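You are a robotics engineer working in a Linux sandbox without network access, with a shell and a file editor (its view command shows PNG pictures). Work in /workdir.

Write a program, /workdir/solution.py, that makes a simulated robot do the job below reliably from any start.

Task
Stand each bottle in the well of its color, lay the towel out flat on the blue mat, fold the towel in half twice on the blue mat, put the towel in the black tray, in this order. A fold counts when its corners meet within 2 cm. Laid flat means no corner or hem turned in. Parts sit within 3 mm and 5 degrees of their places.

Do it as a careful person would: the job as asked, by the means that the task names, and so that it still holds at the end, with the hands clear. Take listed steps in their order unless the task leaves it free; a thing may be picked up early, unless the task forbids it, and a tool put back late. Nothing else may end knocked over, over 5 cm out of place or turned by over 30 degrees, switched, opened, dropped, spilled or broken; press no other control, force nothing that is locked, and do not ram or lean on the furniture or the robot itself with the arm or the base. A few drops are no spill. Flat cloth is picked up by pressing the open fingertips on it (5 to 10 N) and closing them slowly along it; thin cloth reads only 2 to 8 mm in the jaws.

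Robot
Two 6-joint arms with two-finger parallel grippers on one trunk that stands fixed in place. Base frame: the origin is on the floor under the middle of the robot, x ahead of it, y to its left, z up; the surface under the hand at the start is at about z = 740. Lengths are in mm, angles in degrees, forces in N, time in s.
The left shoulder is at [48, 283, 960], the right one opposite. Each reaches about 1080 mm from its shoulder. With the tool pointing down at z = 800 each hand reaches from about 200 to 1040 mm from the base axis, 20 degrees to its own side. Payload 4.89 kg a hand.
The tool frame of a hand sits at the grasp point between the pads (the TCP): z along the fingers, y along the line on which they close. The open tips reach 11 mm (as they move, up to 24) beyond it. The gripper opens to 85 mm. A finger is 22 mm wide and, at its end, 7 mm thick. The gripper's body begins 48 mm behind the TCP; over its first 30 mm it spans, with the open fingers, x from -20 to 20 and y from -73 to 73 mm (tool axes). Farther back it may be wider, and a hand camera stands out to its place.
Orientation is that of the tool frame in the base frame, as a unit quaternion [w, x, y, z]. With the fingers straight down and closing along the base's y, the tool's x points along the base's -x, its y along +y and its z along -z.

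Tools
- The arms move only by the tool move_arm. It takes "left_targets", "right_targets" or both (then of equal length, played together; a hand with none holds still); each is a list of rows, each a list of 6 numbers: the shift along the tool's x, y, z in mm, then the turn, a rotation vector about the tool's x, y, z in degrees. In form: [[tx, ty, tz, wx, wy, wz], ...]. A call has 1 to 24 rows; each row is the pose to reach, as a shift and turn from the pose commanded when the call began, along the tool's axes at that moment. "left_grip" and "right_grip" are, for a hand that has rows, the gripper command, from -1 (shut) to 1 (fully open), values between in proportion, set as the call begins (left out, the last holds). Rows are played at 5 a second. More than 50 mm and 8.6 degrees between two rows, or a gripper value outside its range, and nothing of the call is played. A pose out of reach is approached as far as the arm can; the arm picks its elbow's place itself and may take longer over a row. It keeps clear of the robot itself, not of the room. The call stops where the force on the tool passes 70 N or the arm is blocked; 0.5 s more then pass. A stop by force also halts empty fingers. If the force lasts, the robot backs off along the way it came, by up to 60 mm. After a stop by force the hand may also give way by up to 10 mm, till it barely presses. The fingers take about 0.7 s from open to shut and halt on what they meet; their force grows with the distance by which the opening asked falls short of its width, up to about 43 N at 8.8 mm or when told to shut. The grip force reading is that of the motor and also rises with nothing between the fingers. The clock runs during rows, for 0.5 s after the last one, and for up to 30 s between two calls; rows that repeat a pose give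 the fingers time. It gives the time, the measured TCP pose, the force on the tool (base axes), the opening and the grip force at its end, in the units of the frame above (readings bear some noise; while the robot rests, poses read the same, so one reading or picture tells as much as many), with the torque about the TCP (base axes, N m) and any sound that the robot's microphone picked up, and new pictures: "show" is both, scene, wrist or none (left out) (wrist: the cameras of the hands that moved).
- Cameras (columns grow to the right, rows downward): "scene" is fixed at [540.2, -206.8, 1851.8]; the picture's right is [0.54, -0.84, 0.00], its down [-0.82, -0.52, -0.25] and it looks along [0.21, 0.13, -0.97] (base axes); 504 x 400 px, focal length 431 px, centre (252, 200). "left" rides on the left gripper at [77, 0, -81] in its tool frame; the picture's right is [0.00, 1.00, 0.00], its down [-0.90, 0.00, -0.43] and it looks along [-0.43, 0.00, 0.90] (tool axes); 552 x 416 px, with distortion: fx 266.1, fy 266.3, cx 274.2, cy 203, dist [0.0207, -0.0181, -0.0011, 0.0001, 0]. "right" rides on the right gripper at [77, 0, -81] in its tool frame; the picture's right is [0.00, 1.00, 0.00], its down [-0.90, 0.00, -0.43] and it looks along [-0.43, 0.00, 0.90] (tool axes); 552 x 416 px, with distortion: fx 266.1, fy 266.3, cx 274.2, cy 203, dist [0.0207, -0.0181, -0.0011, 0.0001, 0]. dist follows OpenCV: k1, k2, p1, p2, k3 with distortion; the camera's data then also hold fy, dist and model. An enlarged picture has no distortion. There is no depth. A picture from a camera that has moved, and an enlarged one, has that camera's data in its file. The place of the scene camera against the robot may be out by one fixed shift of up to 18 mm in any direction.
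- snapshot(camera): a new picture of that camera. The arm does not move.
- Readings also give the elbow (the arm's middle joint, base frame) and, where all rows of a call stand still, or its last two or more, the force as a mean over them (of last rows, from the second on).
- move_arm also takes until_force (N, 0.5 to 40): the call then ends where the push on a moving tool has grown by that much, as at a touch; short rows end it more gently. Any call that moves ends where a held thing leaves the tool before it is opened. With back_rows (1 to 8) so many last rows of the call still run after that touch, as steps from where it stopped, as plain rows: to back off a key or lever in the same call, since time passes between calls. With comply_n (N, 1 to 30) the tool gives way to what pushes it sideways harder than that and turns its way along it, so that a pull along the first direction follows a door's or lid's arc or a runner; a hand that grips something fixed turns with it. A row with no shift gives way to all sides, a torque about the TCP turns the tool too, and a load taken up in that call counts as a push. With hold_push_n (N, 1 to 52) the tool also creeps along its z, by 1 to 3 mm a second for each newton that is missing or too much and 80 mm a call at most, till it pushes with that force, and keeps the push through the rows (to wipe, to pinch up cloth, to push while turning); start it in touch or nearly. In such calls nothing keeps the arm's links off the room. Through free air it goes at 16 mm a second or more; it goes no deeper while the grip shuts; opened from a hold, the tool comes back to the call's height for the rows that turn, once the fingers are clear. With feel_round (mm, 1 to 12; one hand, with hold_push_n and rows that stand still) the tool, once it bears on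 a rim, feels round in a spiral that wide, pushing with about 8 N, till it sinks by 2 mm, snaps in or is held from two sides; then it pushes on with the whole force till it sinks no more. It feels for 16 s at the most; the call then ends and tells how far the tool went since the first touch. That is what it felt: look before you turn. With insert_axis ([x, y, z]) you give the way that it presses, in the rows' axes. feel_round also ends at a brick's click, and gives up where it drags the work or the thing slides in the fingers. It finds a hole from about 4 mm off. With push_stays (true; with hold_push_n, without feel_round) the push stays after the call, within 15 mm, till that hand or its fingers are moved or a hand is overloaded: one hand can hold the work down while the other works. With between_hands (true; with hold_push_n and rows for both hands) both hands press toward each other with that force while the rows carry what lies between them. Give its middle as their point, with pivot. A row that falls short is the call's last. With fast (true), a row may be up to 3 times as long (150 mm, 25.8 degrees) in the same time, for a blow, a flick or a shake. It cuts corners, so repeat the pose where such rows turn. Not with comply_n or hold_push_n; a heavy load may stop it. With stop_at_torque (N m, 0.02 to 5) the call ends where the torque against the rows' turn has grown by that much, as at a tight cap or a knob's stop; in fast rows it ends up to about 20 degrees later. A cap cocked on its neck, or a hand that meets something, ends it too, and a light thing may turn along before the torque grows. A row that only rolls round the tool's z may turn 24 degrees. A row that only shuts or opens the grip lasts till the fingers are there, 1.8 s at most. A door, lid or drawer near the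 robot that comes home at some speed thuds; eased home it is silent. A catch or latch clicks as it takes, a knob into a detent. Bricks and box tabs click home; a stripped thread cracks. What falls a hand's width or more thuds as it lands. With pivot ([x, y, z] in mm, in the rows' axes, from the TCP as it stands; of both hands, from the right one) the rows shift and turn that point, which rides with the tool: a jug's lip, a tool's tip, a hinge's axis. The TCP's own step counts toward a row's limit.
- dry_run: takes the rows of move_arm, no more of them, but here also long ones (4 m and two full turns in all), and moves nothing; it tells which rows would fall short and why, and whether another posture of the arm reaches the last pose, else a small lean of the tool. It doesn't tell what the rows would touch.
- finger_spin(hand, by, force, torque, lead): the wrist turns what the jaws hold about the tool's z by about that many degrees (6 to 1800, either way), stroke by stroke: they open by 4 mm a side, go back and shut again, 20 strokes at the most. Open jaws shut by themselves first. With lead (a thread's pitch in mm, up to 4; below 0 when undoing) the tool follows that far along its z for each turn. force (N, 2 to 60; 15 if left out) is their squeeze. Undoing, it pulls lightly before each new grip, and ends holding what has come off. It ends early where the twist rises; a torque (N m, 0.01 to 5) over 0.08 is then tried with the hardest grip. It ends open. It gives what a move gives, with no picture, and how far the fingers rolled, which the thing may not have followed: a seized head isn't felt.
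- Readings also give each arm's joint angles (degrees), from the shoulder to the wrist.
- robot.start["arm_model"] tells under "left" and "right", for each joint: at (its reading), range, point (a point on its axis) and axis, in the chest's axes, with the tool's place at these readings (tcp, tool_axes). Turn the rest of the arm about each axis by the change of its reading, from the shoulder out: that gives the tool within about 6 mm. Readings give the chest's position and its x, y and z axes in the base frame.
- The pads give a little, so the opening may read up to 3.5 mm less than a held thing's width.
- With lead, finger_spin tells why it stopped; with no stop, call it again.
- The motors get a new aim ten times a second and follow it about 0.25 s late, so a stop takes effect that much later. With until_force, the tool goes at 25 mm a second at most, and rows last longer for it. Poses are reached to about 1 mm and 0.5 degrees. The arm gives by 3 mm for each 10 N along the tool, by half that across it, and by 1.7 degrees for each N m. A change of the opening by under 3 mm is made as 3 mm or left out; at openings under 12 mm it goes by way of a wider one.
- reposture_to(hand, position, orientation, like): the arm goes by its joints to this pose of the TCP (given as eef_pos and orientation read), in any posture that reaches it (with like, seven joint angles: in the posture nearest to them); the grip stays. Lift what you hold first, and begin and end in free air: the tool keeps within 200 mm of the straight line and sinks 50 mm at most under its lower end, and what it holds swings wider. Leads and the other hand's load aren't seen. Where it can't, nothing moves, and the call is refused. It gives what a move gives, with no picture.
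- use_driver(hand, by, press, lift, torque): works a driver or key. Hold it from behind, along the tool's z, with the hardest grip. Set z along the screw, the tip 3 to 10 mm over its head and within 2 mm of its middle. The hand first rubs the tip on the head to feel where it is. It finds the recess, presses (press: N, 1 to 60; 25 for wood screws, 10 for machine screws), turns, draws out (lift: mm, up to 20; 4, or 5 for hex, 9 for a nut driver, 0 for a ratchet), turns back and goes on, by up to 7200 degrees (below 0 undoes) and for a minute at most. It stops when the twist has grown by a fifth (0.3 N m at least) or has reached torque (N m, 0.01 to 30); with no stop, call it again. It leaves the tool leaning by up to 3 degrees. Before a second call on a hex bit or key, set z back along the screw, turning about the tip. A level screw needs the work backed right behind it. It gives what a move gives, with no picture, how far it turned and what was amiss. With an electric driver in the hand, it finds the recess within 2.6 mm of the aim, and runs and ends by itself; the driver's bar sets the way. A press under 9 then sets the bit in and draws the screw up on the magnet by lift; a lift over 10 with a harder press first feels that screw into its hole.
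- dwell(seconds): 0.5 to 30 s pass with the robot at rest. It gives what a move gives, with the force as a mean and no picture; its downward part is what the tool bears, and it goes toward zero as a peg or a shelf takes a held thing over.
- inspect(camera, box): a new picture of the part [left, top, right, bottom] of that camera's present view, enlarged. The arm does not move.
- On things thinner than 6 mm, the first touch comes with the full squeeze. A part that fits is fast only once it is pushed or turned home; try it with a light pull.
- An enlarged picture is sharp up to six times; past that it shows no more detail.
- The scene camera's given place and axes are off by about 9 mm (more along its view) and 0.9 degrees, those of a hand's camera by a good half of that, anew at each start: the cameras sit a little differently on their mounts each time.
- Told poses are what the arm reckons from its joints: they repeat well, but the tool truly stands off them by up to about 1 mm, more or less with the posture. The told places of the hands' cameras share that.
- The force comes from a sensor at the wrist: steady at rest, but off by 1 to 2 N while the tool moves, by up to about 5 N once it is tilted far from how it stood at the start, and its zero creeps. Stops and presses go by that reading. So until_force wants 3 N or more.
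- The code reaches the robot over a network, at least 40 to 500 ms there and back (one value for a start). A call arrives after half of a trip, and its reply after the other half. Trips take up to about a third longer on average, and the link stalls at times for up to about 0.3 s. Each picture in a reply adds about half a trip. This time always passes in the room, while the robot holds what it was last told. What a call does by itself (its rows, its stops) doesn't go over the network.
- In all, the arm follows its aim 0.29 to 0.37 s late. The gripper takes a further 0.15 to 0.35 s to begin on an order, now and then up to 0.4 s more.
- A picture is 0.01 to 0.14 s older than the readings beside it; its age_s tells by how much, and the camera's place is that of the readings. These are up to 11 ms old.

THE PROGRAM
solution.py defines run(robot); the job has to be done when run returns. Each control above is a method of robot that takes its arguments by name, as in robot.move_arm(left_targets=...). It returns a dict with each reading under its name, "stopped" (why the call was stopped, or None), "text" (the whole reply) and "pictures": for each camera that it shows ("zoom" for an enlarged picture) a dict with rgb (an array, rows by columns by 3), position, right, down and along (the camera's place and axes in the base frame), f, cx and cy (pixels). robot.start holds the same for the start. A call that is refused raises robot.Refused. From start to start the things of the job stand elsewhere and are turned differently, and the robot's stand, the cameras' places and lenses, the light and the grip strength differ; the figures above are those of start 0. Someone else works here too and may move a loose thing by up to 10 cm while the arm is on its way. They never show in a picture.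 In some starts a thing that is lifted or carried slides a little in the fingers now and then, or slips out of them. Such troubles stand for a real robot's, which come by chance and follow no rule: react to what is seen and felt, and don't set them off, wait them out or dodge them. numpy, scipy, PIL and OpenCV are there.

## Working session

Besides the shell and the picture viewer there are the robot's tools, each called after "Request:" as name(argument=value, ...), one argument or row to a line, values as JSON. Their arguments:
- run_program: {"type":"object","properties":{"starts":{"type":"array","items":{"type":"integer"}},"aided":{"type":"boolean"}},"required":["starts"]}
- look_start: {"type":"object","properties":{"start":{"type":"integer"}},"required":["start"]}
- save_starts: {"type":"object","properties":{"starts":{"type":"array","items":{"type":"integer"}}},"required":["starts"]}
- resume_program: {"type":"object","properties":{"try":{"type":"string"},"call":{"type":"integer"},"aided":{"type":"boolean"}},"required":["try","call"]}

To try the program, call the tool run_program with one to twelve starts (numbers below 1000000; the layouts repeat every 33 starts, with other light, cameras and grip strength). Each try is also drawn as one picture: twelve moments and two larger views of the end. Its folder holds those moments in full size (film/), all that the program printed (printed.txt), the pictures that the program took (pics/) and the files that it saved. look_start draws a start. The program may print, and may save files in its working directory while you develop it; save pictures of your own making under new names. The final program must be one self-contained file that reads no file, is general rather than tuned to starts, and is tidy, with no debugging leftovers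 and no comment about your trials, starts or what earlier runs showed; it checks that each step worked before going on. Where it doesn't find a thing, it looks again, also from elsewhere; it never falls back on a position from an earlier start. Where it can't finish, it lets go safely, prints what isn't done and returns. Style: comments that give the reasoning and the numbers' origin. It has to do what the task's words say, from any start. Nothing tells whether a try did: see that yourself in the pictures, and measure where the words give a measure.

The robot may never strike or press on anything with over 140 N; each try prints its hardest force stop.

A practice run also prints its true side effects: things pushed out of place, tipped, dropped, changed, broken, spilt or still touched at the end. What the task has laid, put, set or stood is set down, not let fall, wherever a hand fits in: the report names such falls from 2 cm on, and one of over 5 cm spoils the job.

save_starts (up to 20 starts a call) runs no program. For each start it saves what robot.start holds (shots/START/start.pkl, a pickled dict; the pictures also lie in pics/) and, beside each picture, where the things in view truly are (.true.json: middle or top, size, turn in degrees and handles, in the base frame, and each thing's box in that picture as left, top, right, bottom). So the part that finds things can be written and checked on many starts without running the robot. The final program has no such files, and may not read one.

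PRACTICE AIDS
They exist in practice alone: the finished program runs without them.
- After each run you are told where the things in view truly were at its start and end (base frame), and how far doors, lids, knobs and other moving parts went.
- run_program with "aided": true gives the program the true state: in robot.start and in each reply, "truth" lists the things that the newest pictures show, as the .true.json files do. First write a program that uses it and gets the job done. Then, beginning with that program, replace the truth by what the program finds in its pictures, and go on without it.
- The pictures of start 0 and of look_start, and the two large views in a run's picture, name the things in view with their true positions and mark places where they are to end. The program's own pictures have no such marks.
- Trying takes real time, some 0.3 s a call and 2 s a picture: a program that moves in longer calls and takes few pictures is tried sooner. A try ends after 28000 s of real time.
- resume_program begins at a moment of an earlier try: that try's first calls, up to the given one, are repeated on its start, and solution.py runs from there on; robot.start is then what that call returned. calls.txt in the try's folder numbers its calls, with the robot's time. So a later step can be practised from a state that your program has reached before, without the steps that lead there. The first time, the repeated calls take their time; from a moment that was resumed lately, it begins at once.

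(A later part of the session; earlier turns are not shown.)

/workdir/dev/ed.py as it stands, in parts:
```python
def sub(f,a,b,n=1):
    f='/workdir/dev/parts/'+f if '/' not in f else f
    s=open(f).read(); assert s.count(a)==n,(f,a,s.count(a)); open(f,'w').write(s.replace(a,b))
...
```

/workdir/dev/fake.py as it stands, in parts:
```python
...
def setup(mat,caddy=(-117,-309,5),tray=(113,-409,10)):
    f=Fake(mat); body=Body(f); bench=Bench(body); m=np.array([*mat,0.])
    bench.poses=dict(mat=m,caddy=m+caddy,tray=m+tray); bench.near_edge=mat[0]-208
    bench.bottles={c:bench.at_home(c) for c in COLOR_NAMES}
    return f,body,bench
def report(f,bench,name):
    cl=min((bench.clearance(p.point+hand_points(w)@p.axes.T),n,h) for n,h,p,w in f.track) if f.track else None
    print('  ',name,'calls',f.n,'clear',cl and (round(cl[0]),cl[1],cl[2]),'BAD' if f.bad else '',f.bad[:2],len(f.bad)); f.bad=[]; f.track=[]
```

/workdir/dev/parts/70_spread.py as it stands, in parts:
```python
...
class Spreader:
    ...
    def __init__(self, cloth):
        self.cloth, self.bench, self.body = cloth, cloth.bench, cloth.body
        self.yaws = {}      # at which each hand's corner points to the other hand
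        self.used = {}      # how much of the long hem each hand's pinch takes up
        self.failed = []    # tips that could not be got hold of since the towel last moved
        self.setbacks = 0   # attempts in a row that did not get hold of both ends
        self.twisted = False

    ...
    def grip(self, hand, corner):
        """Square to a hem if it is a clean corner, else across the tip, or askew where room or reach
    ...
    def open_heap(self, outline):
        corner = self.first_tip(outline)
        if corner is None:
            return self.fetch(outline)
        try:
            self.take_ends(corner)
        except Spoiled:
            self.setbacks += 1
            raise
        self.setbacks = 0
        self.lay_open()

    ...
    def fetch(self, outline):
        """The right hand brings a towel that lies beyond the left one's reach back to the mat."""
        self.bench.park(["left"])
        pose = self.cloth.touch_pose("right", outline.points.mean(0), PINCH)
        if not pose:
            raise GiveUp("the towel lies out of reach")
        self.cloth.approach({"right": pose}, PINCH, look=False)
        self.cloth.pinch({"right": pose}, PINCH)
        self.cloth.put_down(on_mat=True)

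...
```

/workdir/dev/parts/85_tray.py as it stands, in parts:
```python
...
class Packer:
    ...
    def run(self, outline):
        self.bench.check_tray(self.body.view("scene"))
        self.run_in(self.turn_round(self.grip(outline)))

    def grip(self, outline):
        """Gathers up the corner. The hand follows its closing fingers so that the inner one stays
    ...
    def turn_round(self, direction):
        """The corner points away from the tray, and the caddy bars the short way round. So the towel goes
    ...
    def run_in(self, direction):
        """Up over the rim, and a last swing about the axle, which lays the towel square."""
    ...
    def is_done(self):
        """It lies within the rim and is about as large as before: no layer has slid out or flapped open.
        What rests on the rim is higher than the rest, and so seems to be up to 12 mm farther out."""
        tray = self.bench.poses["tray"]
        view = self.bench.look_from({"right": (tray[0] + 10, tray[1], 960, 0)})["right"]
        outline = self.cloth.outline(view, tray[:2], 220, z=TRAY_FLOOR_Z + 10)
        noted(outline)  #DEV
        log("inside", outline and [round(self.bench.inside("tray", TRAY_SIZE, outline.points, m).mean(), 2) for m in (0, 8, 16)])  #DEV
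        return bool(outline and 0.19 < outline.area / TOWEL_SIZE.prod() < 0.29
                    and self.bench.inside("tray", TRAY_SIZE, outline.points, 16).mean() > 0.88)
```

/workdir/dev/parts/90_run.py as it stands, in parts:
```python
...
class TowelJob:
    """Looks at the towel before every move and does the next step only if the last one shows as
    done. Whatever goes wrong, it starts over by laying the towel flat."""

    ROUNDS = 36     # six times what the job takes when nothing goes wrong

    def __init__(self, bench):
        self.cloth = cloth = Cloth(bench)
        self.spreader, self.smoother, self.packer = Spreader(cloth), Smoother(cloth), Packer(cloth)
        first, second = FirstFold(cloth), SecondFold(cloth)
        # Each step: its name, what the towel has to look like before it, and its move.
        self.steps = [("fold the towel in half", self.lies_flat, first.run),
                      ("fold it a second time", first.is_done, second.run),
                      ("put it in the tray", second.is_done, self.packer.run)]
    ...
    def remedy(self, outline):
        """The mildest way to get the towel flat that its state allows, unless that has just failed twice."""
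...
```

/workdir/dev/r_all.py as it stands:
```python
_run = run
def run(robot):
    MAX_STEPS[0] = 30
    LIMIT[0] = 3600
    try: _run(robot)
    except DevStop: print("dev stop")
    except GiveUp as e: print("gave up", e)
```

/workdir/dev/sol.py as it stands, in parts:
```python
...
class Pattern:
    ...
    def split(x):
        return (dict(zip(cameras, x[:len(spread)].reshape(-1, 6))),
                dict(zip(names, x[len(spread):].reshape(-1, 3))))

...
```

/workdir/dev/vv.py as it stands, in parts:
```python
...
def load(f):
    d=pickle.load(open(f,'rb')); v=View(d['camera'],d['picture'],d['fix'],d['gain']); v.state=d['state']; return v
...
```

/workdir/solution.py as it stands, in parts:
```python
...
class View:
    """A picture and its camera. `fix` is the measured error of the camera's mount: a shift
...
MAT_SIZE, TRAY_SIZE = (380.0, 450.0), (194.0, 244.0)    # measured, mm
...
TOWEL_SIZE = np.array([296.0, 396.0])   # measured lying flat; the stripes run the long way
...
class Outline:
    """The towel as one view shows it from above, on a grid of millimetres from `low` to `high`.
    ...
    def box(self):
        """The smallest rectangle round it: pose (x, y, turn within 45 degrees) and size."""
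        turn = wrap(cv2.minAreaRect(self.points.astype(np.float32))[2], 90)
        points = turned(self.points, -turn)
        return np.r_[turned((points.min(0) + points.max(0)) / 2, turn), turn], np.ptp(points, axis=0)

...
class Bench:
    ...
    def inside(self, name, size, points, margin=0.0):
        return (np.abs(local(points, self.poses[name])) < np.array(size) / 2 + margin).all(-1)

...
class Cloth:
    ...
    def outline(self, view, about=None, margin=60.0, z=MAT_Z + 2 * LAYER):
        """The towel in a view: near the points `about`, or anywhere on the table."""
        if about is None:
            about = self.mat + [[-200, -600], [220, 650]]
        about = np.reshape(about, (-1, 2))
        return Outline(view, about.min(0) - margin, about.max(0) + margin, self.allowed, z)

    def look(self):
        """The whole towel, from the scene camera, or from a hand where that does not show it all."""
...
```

```bash
cd /workdir/runs; sed -n 240,253p 093_start44/calls.txt; sed -n 310,322p 093_start51/calls.txt; sed -n 1,75p /workdir/dev/parts/40_bench.py
```

```text
240 642.7 s inspect
241 649.4 s move_arm
242 653.1 s move_arm
243 654.9 s move_arm
244 657.2 s move_arm
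245 662.9 s move_arm
246 666.4 s move_arm
247 668.6 s move_arm
248 670.5 s move_arm
249 675.4 s move_arm
250 675.5 s snapshot
251 676.0 s inspect
252 676.4 s snapshot
253 682.0 s move_arm
310 860.0 s inspect
311 866.8 s move_arm
312 870.6 s move_arm
313 872.4 s move_arm
314 874.1 s move_arm
315 879.8 s move_arm
316 883.4 s move_arm
317 885.7 s move_arm
318 887.5 s move_arm
319 892.7 s move_arm
320 893.0 s snapshot
321 893.8 s inspect
322 894.3 s snapshot
# ---------------------------------------------------------------- the work place

class GiveUp(Exception):
    """A step cannot be finished; the text says why."""


class Bench:
    """Where the mat, the caddy, the tray and the bottles are, and moves that keep clear of them."""

    TRAVEL_Z = 970.0    # a carried bottle then passes 38 mm over the tips of the others

    def __init__(self, body):
        self.body = body
        self.poses = {}
        self.bottles = {}
        self.near_edge = None

    # ---- getting about

    def route(self, hand, goal, height):
        """Up to `height`, across, and down to the goal."""
        arm, here = self.body.arms[hand], self.body.pose(hand)
        return [arm.nearest(here.raised_to(max(here.point[2], height))) if here.point[2] < height - 1 else here,
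                arm.nearest(goal.raised_to(height)) if goal.point[2] < height - 1 else goal, goal]

    def travel(self, goals, height=TRAVEL_Z, **options):
        return self.body.move({hand: self.route(hand, goal, height) for hand, goal in goals.items()}, **options)

    @staticmethod
    def rest_pose(hand):
        """Beside the trunk, where the arm hides nothing of the table from the scene camera."""
        return Pose(np.array([470.0, 520.0 * SIDE[hand], 1000.0]), tool_axes(0))

    def park(self, hands=HANDS, **options):
        """Hands that are very near each other are held up by the robot: those first step apart."""
        for _ in range(3):
            away = {hand: self.rest_pose(hand) for hand in hands
                    if dist(self.body.pose(hand).point, self.rest_pose(hand).point) > 20}
            if not away or not self.travel(away, **options):
                return
            middle = np.mean([self.body.pose(hand).point for hand in HANDS], axis=0)
            for hand in away:
                pose = self.body.pose(hand)
                self.body.move({hand: pose.shifted(at_height(30 * unit((pose.point - middle)[:2]) + [0, 40 * SIDE[hand]], 15.0))})

    def look_from(self, spots, **options):
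        """Pictures from the hands' cameras, the fingers pointing down at (x, y, z, yaw)."""
        goals = {hand: self.body.arms[hand].nearest(Pose(np.array(spot[:3], float), tool_axes(spot[3])))
                 for hand, spot in spots.items()}
        self.travel(goals, height=900.0, rest=2, show="wrist", widths=dict.fromkeys(spots, OPEN), **options)
        return {hand: self.body.view(hand) for hand in spots}

    def inside(self, name, size, points, margin=0.0):
        return (np.abs(local(points, self.poses[name])) < np.array(size) / 2 + margin).all(-1)

    def surface_z(self, points):
        """Height of what a thing would lie on."""
        z = np.where(self.inside("mat", MAT_SIZE, points), MAT_Z, TABLE_Z)
        return np.where(self.inside("tray", TRAY_SIZE, points), TRAY_FLOOR_Z, z)

    def clearance(self, points, skip=None):
        """Least distance of the points from the bottles (but one), the caddy and the instruction card,
        which leans back from about 30 mm behind the mat and ends short of the mat's right side."""
        gaps = [bottle.distance(points).min() for color, bottle in self.bottles.items() if color != skip]
        beyond = np.c_[np.abs(local(points, self.poses["caddy"])) - CADDY_SIZE / 2, points[:, 2] - CADDY_Z]
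        gaps.append(beyond.max(1).min())
        far, right = self.poses["mat"][:2] + [MAT_SIZE[0] / 2 + 30, -MAT_SIZE[1] / 2]
        gaps.append(np.maximum(far + 0.25 * (points[:, 2] - TABLE_Z) - points[:, 0], right - points[:, 1]).min())
        return min(gaps)

    def rim_gap(self, points):
        """Least distance of the points from the tray's rim, which slopes over 14 mm."""
        beyond = (np.abs(local(points, self.poses["tray"])) - np.array(TRAY_SIZE) / 2).max(1)
        return np.maximum(np.abs(beyond + 4) - 7, points[:, 2] - TRAY_RIM_Z).min()
```

```bash
cd /workdir; cmp solution.py dev/old/final093.py && echo same; grep -n -i -E "\b(tried|tries|trial|test|tested|earlier|showed|practice|run [0-9]|starts?)\b" solution.py | grep -E '#|"""' | cut -c1-190; echo; awk 'length>135' solution.py | wc -l; grep -n "print(" solution.py; grep -n -E "^\s*(if|for|else|elif|while).*:\s*$" -A1 solution.py | grep -E "^\d*-\s*$" | head -3
```

```text
same
105:# balanced so that the green table reads TABLE_RGB. Later rows overrule earlier ones.
270:            start = pose    # a slight pull to the start keeps a thing put where few edges show
1207:            color = min(waiting, key=lambda c: tries[c] // 4)       # a hard one waits for more room
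1828:        """The likeliest corner that the left hand reaches, or None. The same start tends to end
2306:    done. Whatever goes wrong, it starts over by laying the towel flat."""
2339:        """The mild remedies that have been tried since the last other move."""

3
2382:            print("A last move was refused:", refusal)
2394:        print("Giving up:", trouble)
2397:    print("Not done: " + "; ".join(missing) if missing else "All done.")grep: warning: stray \ before d
```

```bash
cd /workdir/runs; python3 - <<'EOF'
import cv2,numpy as np
ims=[cv2.imread(f'093_start{s}/film.png')[:600] for s in (48,46)]
cv2.imwrite('/workdir/pics/m.png',np.vstack(ims))
EOF
ls 093_start48/film | head -20; ls 093_start48/pics | wc -l
```

```text
00_0s.png
01_254s.png
02_580s.png
03_958s.png
04_1143s.png
05_1308s.png
06_1445s.png
07_1517s.png
08_1613s.png
09_1718s.png
10_1806s.png
11_1893s.png
538
```

View /workdir/pics/m.png

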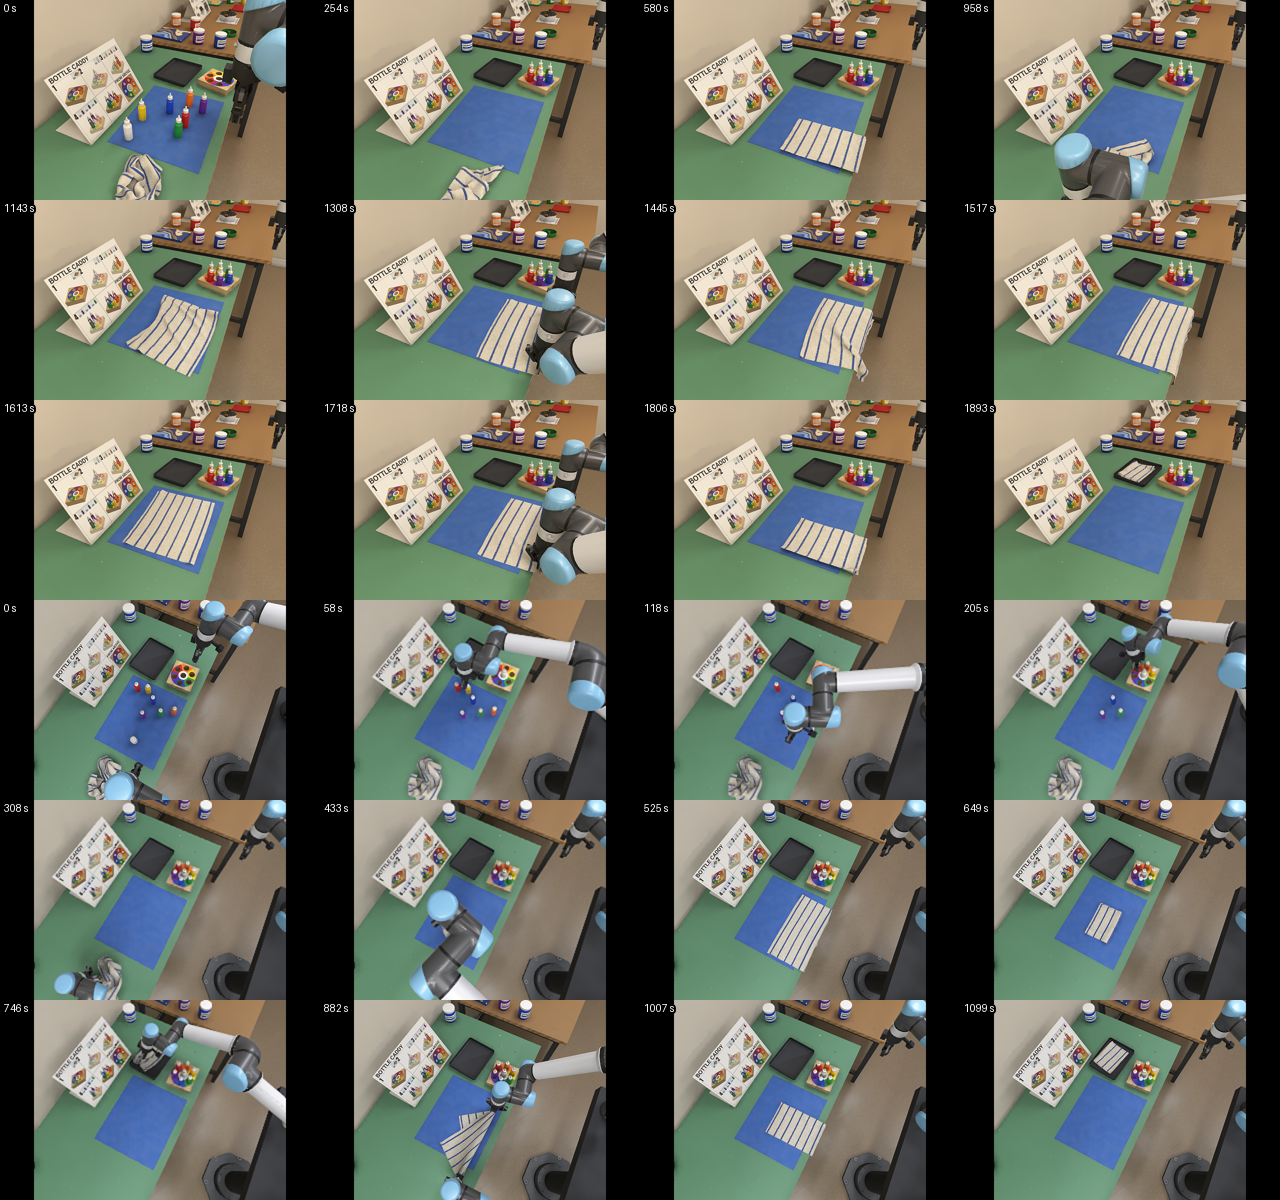

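```bash
cd /workdir/runs; awk '$2>630 && $2<760' 093_start46/calls.txt | tr '\n' ';'; ls 093_start46/pics | grep png | awk -F_ '$1>255 && $1<310' | tr '\n' ' '; sed -n 1,60p /workdir/dev/parts/05_dev.py | grep -n -A4 "def peek\|def shot\|^PEEK\|^SHOT"; grep -n -A5 "def peek\|def shot" /workdir/dev/parts/05_dev.py
```

```text
224 630.2 s move_arm;225 636.0 s move_arm;226 639.5 s move_arm;227 641.8 s move_arm;228 643.7 s move_arm;229 648.7 s move_arm;230 648.9 s snapshot;231 649.6 s inspect;232 650.0 s snapshot;233 655.8 s move_arm;234 658.2 s move_arm;235 660.0 s move_arm;236 662.1 s move_arm;237 663.4 s move_arm;238 664.7 s move_arm;239 666.2 s move_arm;240 671.9 s move_arm;241 677.6 s move_arm;242 680.7 s move_arm;243 681.1 s snapshot;244 687.2 s move_arm;245 693.0 s move_arm;246 694.1 s move_arm;247 695.6 s move_arm;248 697.5 s move_arm;249 702.4 s move_arm;250 706.6 s move_arm;251 706.8 s snapshot;252 707.5 s inspect;253 711.6 s move_arm;254 715.7 s move_arm;255 720.8 s move_arm;256 724.8 s move_arm;257 728.7 s move_arm;258 732.4 s move_arm;259 736.3 s move_arm;260 738.5 s move_arm;261 740.2 s move_arm;262 742.1 s move_arm;263 744.0 s move_arm;264 745.9 s move_arm;265 748.4 s move_arm;266 752.3 s move_arm;267 756.9 s move_arm;256_zoom.png 257_left.png 257_right.png 266_scene.png 267_zoom.png 268_scene.png 269_right.png 279_scene.png 285_right.png 287_scene.png 288_zoom.png 289_right.png 291_left.png 292_left.png 294_right.png 309_scene.png 79:def peek(body, note):
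80-    if _TRUTH[0] is not None:
81-        body.robot.snapshot(camera="scene")
82-        tlog(note)
83-
84-
--
107:def shot(body, note):
108-    if SHOTS[0]:
109-        for hand in SHOTS[0]:
110-            body._view(hand, body.robot.snapshot(camera=hand)["pictures"][hand])
111-        tlog(note)
```

```bash
cd /workdir/runs; python3 - <<'EOF'
import cv2,numpy as np,glob
def pics(s,kind): return sorted(glob.glob(f'093_start{s}/pics/*_{kind}.png'),key=lambda p:int(p.split('/')[-1].split('_')[0]))
fs=[f'093_start46/pics/{n}.png' for n in ('267_zoom','269_right','279_scene','285_right')]
for s in (44,51,52):
    r=pics(s,'right'); fs+=[pics(s,'zoom')[-1], r[-3], pics(s,'scene')[-1], r[-1]]
ims=[]
for f in fs:
    im=cv2.resize(cv2.imread(f),(420,320),interpolation=cv2.INTER_AREA); cv2.putText(im,f[9:11]+' '+f.split('/')[-1],(3,14),0,0.5,(0,255,255),1); ims.append(im)
cv2.imwrite('/workdir/pics/m.png',np.vstack([np.hstack(ims[i:i+4]) for i in range(0,len(ims),4)]))
EOF
```

```text
(no output)
```

View /workdir/pics/m.png

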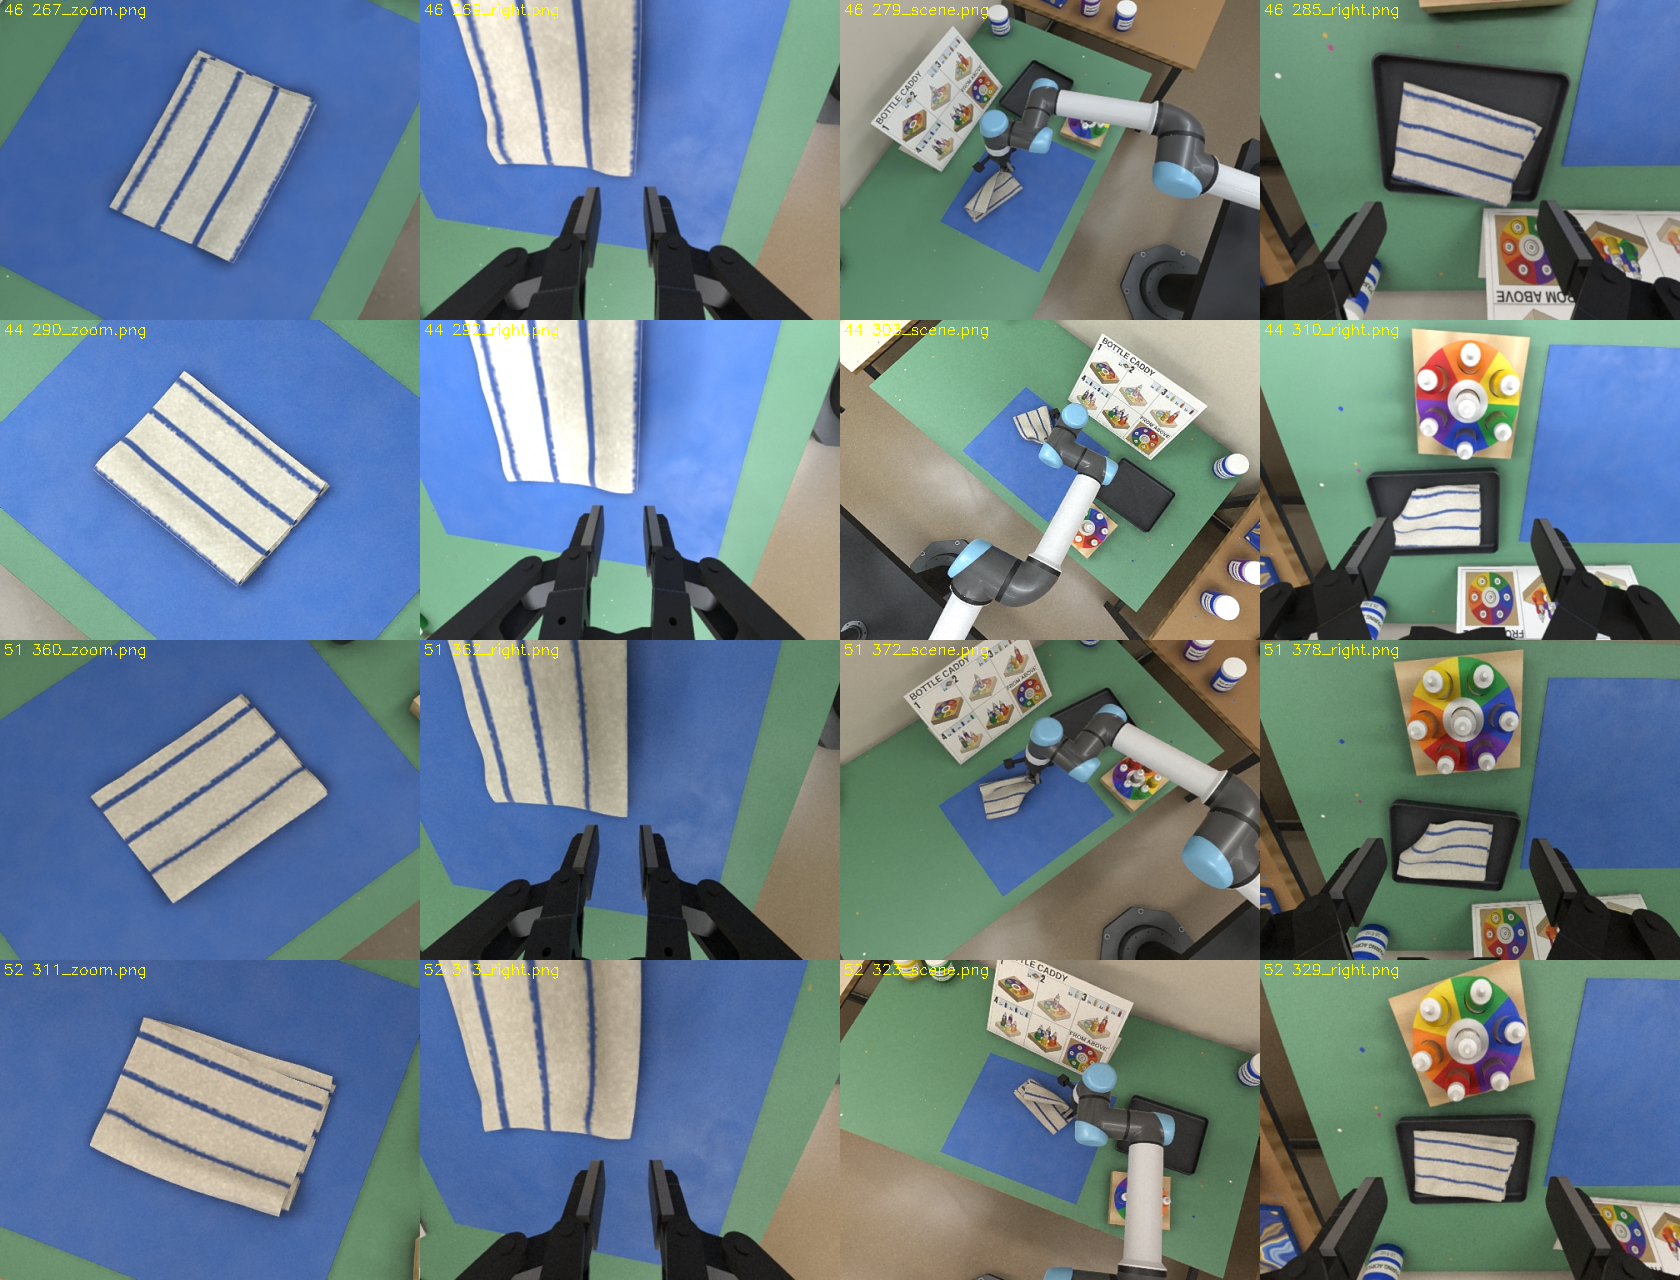

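```bash
cd /workdir/runs; python3 - <<'EOF'
import cv2,numpy as np,glob
fs=sorted(glob.glob('093_start48/pics/*_zoom.png'),key=lambda p:int(p.split('/')[-1].split('_')[0]))
print(len(fs))
ims=[]
for f in fs:
    im=cv2.resize(cv2.imread(f),(210,160),interpolation=cv2.INTER_AREA); cv2.putText(im,f.split('/')[-1][:3],(3,14),0,0.5,(0,255,255),1); ims.append(im)
while len(ims)%8: ims.append(np.zeros_like(ims[0]))
cv2.imwrite('/workdir/pics/m.png',np.vstack([np.hstack(ims[i:i+8]) for i in range(0,len(ims),8)]))
EOF
```

```text
72
```

View /workdir/pics/m.png

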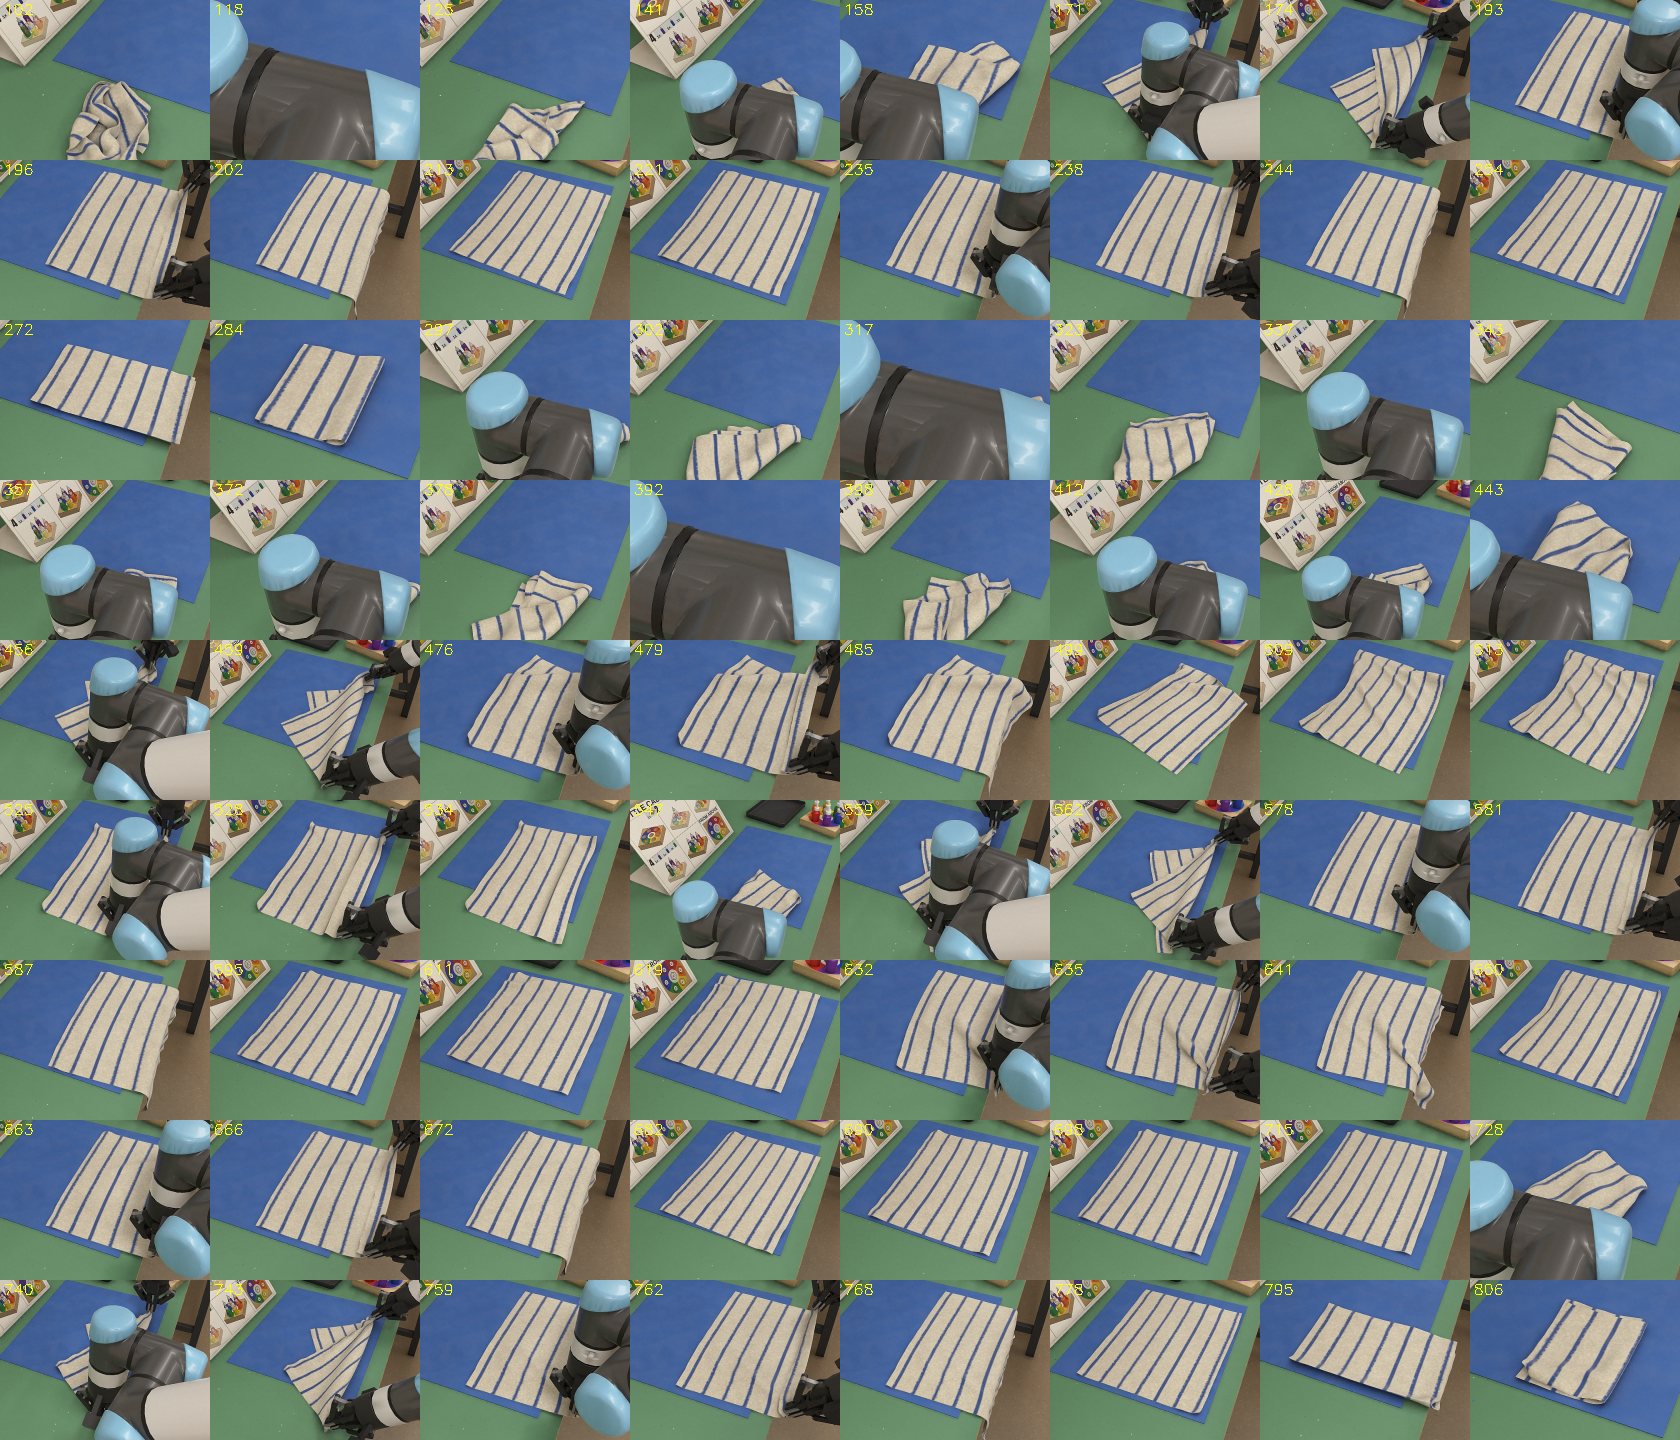

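```bash
cd /workdir/dev; grep -n -A32 "^class View" parts/10_vision.py | head -70; grep -n -A22 "def _view" parts/20_motion.py; cat ../runs/093_start44/pics/309_right.json
```

```text
112:class View:
113-    """A picture and its camera. `fix` is the measured error of the camera's mount: a shift
114-    (mm) and a turn (degrees) in the camera's own axes."""
115-
116-    def __init__(self, camera, picture, fix, last_gain=None):
117-        self.camera = camera
118-        self.told_position = np.array(picture["position"], float)
119-        told = np.array([picture["right"], picture["down"], picture["along"]], float).T
120-        self.told_axes = Rotation.from_matrix(told).as_matrix()
121-        self.focal = np.array([picture["f"], picture.get("fy", picture["f"])], float)
122-        self.centre = np.array([picture["cx"], picture["cy"]], float) - 0.5
123-        self.lens = np.array(picture.get("dist", np.zeros(5)), float)
124-        self.set_fix(fix)
125-        rgb = np.ascontiguousarray(picture["rgb"][..., :3], np.uint8)
126-        self.gain = self._balance(rgb, last_gain)
127-        self.rgb = (rgb * self.gain).astype(np.float32)
128-        self.burnt = (rgb[..., 0] > 248) & (rgb.min(-1) > 150)      # too bright to tell its color
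129-        self.hsv = cv2.cvtColor(cv2.GaussianBlur(self.rgb, (0, 0), 0.8) / 255, cv2.COLOR_RGB2HSV)
130-        self.labels = np.full(rgb.shape[:2], OTHER, np.uint8)
131-        for label, *ranges in COLOR_RANGES:
132-            low, high = np.array(ranges, float).T
133-            self.labels[cv2.inRange(self.hsv, low, high) > 0] = label
134-        # The gloss along the blue bottle's back has the color of the mat.
135-        between = cv2.morphologyEx((self.labels == BLUE).astype(np.uint8), cv2.MORPH_CLOSE, disc(19))
136-        self.labels[(between > 0) & (self.labels == MAT)] = BLUE
137-
138-    @staticmethod
139-    def _balance(rgb, last_gain):
140-        """Gains that undo the light and the camera's cast; the last ones if too little table shows."""
141-        green = cv2.inRange(cv2.cvtColor(rgb, cv2.COLOR_RGB2HSV), (38, 40, 40), (88, 120, 255)) > 0
142-        if green.mean() > 0.1:
143-            return TABLE_RGB / np.median(rgb[green], 0)
144-        return np.ones(3) if last_gain is None else last_gain
196:    def _view(self, camera, picture):
197-        view = View(camera, picture, self.fixes[camera], self.gains.get(camera))
198-        self.gains[camera] = view.gain
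199-        keep_view(view, picture, self)  #DEV
200-        return view
201-
202-    def close_up(self, whole, points):
203-        """An enlarged picture of the part of the view `whole` in which these points lie."""
204-        pixels = whole.project(points).reshape(-1, 2)
205-        size = np.array(whole.labels.shape[::-1], float)
206-        half = size / 2 * np.clip((np.ptp(pixels, axis=0) / size).max(), 1 / 6, 1)
207-        middle = np.clip((pixels.min(0) + pixels.max(0)) / 2, half, size - half)
208-        box = [int(round(c)) for c in (*(middle - half), *(middle + half))]
209-        return self._view(whole.camera, self.robot.inspect(camera=whole.camera, box=box)["pictures"]["zoom"])
210-
211-
212-def hand_points(width):
213-    """Points on the outside of a hand (tool frame): fingers, their links, body and camera."""
214-    parts = [grid([-11, 0, 11], side * (width / 2 + np.array([0, thick])), [z])
215-             for side in (-1, 1) for z, thick in ((22, 7), (10, 9), (-2, 11), (-14, 14))]
216-    parts += [grid([-15, 0, 15], side * (width / 2 + np.linspace(0, thick, 4)), [z])
217-              for side in (-1, 1) for z, thick in ((-24, 20), (-36, 28))]
218-    parts.append(grid([-20, 0, 20], np.linspace(-68, 68, 12), [-48, -63, -78]))
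{"position": [846.6, -419.9, 1042.6], "right": [0.0043, 1.0, -0.0002], "down": [0.9029, -0.0037, 0.43], "along": [0.43, -0.0019, -0.9029], "f": 266.1, "cx": 274.2, "cy": 203.0, "fy": 266.3, "dist": [0.0207, -0.0181, -0.0011, 0.0001, 0], "model": "radial", "age_s": 0.025}
```

```bash
cd /workdir/dev; cat > t_area.py <<'EOF'
import sys,glob,json,cv2,numpy as np,importlib.util
sys.dont_write_bytecode=True
s=importlib.util.spec_from_file_location('s','/workdir/solution.py'); m=importlib.util.module_from_spec(s); s.loader.exec_module(m)
for d in sorted(glob.glob('/workdir/runs/093_start*')+glob.glob('/workdir/runs/09[02]_start*')+glob.glob('/workdir/runs/089_start*')):
    fs=sorted(glob.glob(d+'/pics/*_right.png'),key=lambda p:int(p.split('/')[-1].split('_')[0]))
    out=[]
    for f in fs[-60:]:
        j=json.load(open(f[:-3]+'json')); p=j['position']
        if not(abs(p[2]-1042)<12 and p[1]<-250 and p[0]>790 and abs(j['along'][0]-0.43)<0.05 and int(f.split('/')[-1].split('_')[0])>120): continue
        j['rgb']=cv2.imread(f)[...,::-1]
        v=m.View('right',j,np.zeros(6)); c=np.array([p[0]+77,p[1]])
        o=m.Outline(v,c-220,c+220,lambda xy:(np.abs(xy-c)<[112,170]).all(-1),m.TRAY_FLOOR_Z+10)
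        if o: out.append((round(o.area/m.TOWEL_SIZE.prod(),3),round(o.area/o.box()[1].prod(),3)))
    print(d.split('/')[-1],[tuple(map(float,x)) for x in out])
EOF
python3 t_area.py
```

```text
089_start10 [(0.252, 0.918)]
089_start12 [(0.279, 0.95)]
089_start14 []
089_start17 [(0.256, 0.896)]
089_start19 [(0.257, 0.902)]
089_start3 [(0.253, 0.867)]
089_start33 [(0.282, 0.928)]
089_start40 [(0.27, 0.946)]
089_start41 [(0.26, 0.884)]
089_start49 [(0.242, 0.85)]
089_start5 [(0.245, 0.91)]
089_start9 [(0.256, 0.899)]
090_start20 [(0.263, 0.953)]
090_start21 []
090_start22 [(0.24, 0.908)]
090_start23 [(0.259, 0.916)]
090_start24 [(0.27, 0.917)]
090_start25 [(0.273, 0.936)]
090_start26 [(0.266, 0.925)]
090_start27 [(0.279, 0.938)]
090_start28 []
090_start29 [(0.264, 0.922)]
090_start30 [(0.265, 0.886)]
090_start31 [(0.286, 0.935)]
092_start21 [(0.249, 0.87)]
092_start28 [(0.282, 0.918)]
092_start32 [(0.286, 0.94)]
092_start34 [(0.262, 0.937)]
092_start35 [(0.282, 0.932)]
092_start36 [(0.245, 0.86)]
092_start37 []
092_start38 [(0.288, 0.935)]
092_start39 [(0.288, 0.892)]
092_start42 [(0.265, 0.938)]
092_start43 [(0.267, 0.946)]
092_start63 [(0.271, 0.947)]
093_start44 [(0.232, 0.842)]
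093_start45 [(0.288, 0.952)]
093_start46 [(0.253, 0.851), (0.271, 0.876)]
093_start47 [(0.301, 0.884)]
093_start48 [(0.263, 0.943)]
093_start50 [(0.264, 0.92)]
093_start51 [(0.231, 0.798)]
093_start52 [(0.295, 0.924)]
093_start66 [(0.274, 0.941)]
093_start70 [(0.254, 0.933)]
093_start73 [(0.265, 0.934)]
093_start74 [(0.247, 0.928)]
```

```bash
cd /workdir/dev; cp -r parts old/parts093; python3 - <<'EOF'
from ed import *
sub('90_run.py','    ROUNDS = 36     # six times what the job takes when nothing goes wrong\n','    ROUNDS = 80     # the job takes six if nothing goes wrong, and each fresh beginning as many or more\n')
sub('85_tray.py','''        self.cloth, self.bench, self.body = cloth, cloth.bench, cloth.body

''','''        self.cloth, self.bench, self.body = cloth, cloth.bench, cloth.body
        self.deliveries = 0

''')
sub('85_tray.py','''        self.run_in(self.turn_round(self.grip(outline)))
''','''        self.run_in(self.turn_round(self.grip(outline)))
        self.deliveries += 1
''')
sub('85_tray.py','''        return bool(outline and 0.19 < outline.area''','''        # Lying smooth it covers 26 to 28 % of the towel's area. A corner that has rolled under takes
        # an eighth off that, which is worth folding the towel anew, but not more than twice.
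        least = 0.248 if self.deliveries <= 2 else 0.19
        return bool(outline and least < outline.area''')
sub('70_spread.py','''        if corner is None:
            return self.fetch(outline)
''','''        if corner is None or self.bench.inside("tray", TRAY_SIZE, outline.centre):
            return self.fetch(outline)
''')
sub('70_spread.py','''"""The right hand brings a towel that lies beyond the left one's reach back to the mat."""''','''"""The right hand brings a towel that lies in the tray or beyond the left one's reach back to the mat."""''')
sub('70_spread.py','''The same start tends to end
        the same way, so every third attempt takes a flank instead, which lets the towel fall anew."""''','''The same grip tends to end
        the same way, so every third attempt takes a flank instead, which lets the towel fall anew."""''')
EOF
./mk.sh r_all.py; python3 t_heap.py | grep -c "heap calls"; cat > t_fetch.py <<'EOF'
from fake import *
import fake, vv, sys
vv.log=lambda *a:None; vv.keep_view=lambda v,p,b:setattr(v,'number',0); vv.snap=lambda *a:None
H=TOWEL_SIZE/2
for mat in ((815,-15),(815,85),(815,-115)):
    f,body,bench=setup(mat); bench.near_edge=mat[0]-232; job=TowelJob(bench); c,sp=job.cloth,job.spreader
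    t=bench.poses['tray']; f.shape=[(np.r_[t[:2]+(10,0),0],-H/2,H/2)]
    print(t, job.packer.is_done())
    o=c.look(); print(o.centre, job.remedy(o)[0]); 
    try: sp.open_heap(o)
    except Spoiled as e: print('  SPOILED',e)
    report(f,bench,'fetch')
EOF
python3 t_fetch.py; python3 build.py final; python3 names.py; diff old/final093.py ../solution.py; cp ../solution.py old/final094.py
```

```text
4
[ 928. -424.   10.] False
[ 938.  -423.8] open
   fetch calls 14 clear (64, 4, 'right')  [] 0
[ 928. -324.   10.] False
[ 938.  -323.9] open
   fetch calls 14 clear (64, 4, 'right')  [] 0
[ 928. -524.   10.] False
[ 938.  -523.8] open
   fetch calls 14 clear (64, 4, 'right')  [] 0
undefined set()
attrs {'mean'}
unused ['__bool__']
1828c1828
<         """The likeliest corner that the left hand reaches, or None. The same start tends to end
---
>         """The likeliest corner that the left hand reaches, or None. The same grip tends to end
1854c1854
<         if corner is None:
---
>         if corner is None or self.bench.inside("tray", TRAY_SIZE, outline.centre):
1885c1885
<         """The right hand brings a towel that lies beyond the left one's reach back to the mat."""
---
>         """The right hand brings a towel that lies in the tray or beyond the left one's reach back to the mat."""
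2218a2219
>         self.deliveries = 0
2222a2224
>         self.deliveries += 1
2298c2300,2303
<         return bool(outline and 0.19 < outline.area / TOWEL_SIZE.prod() < 0.29
---
>         # Lying smooth it covers 26 to 28 % of the towel's area. A corner that has rolled under takes
>         # an eighth off that, which is worth folding the towel anew, but not more than twice.
>         least = 0.248 if self.deliveries <= 2 else 0.19
>         return bool(outline and least < outline.area / TOWEL_SIZE.prod() < 0.29
2308c2313
<     ROUNDS = 36     # six times what the job takes when nothing goes wrong
---
>     ROUNDS = 80     # the job takes six if nothing goes wrong, and each fresh beginning as many or more
```

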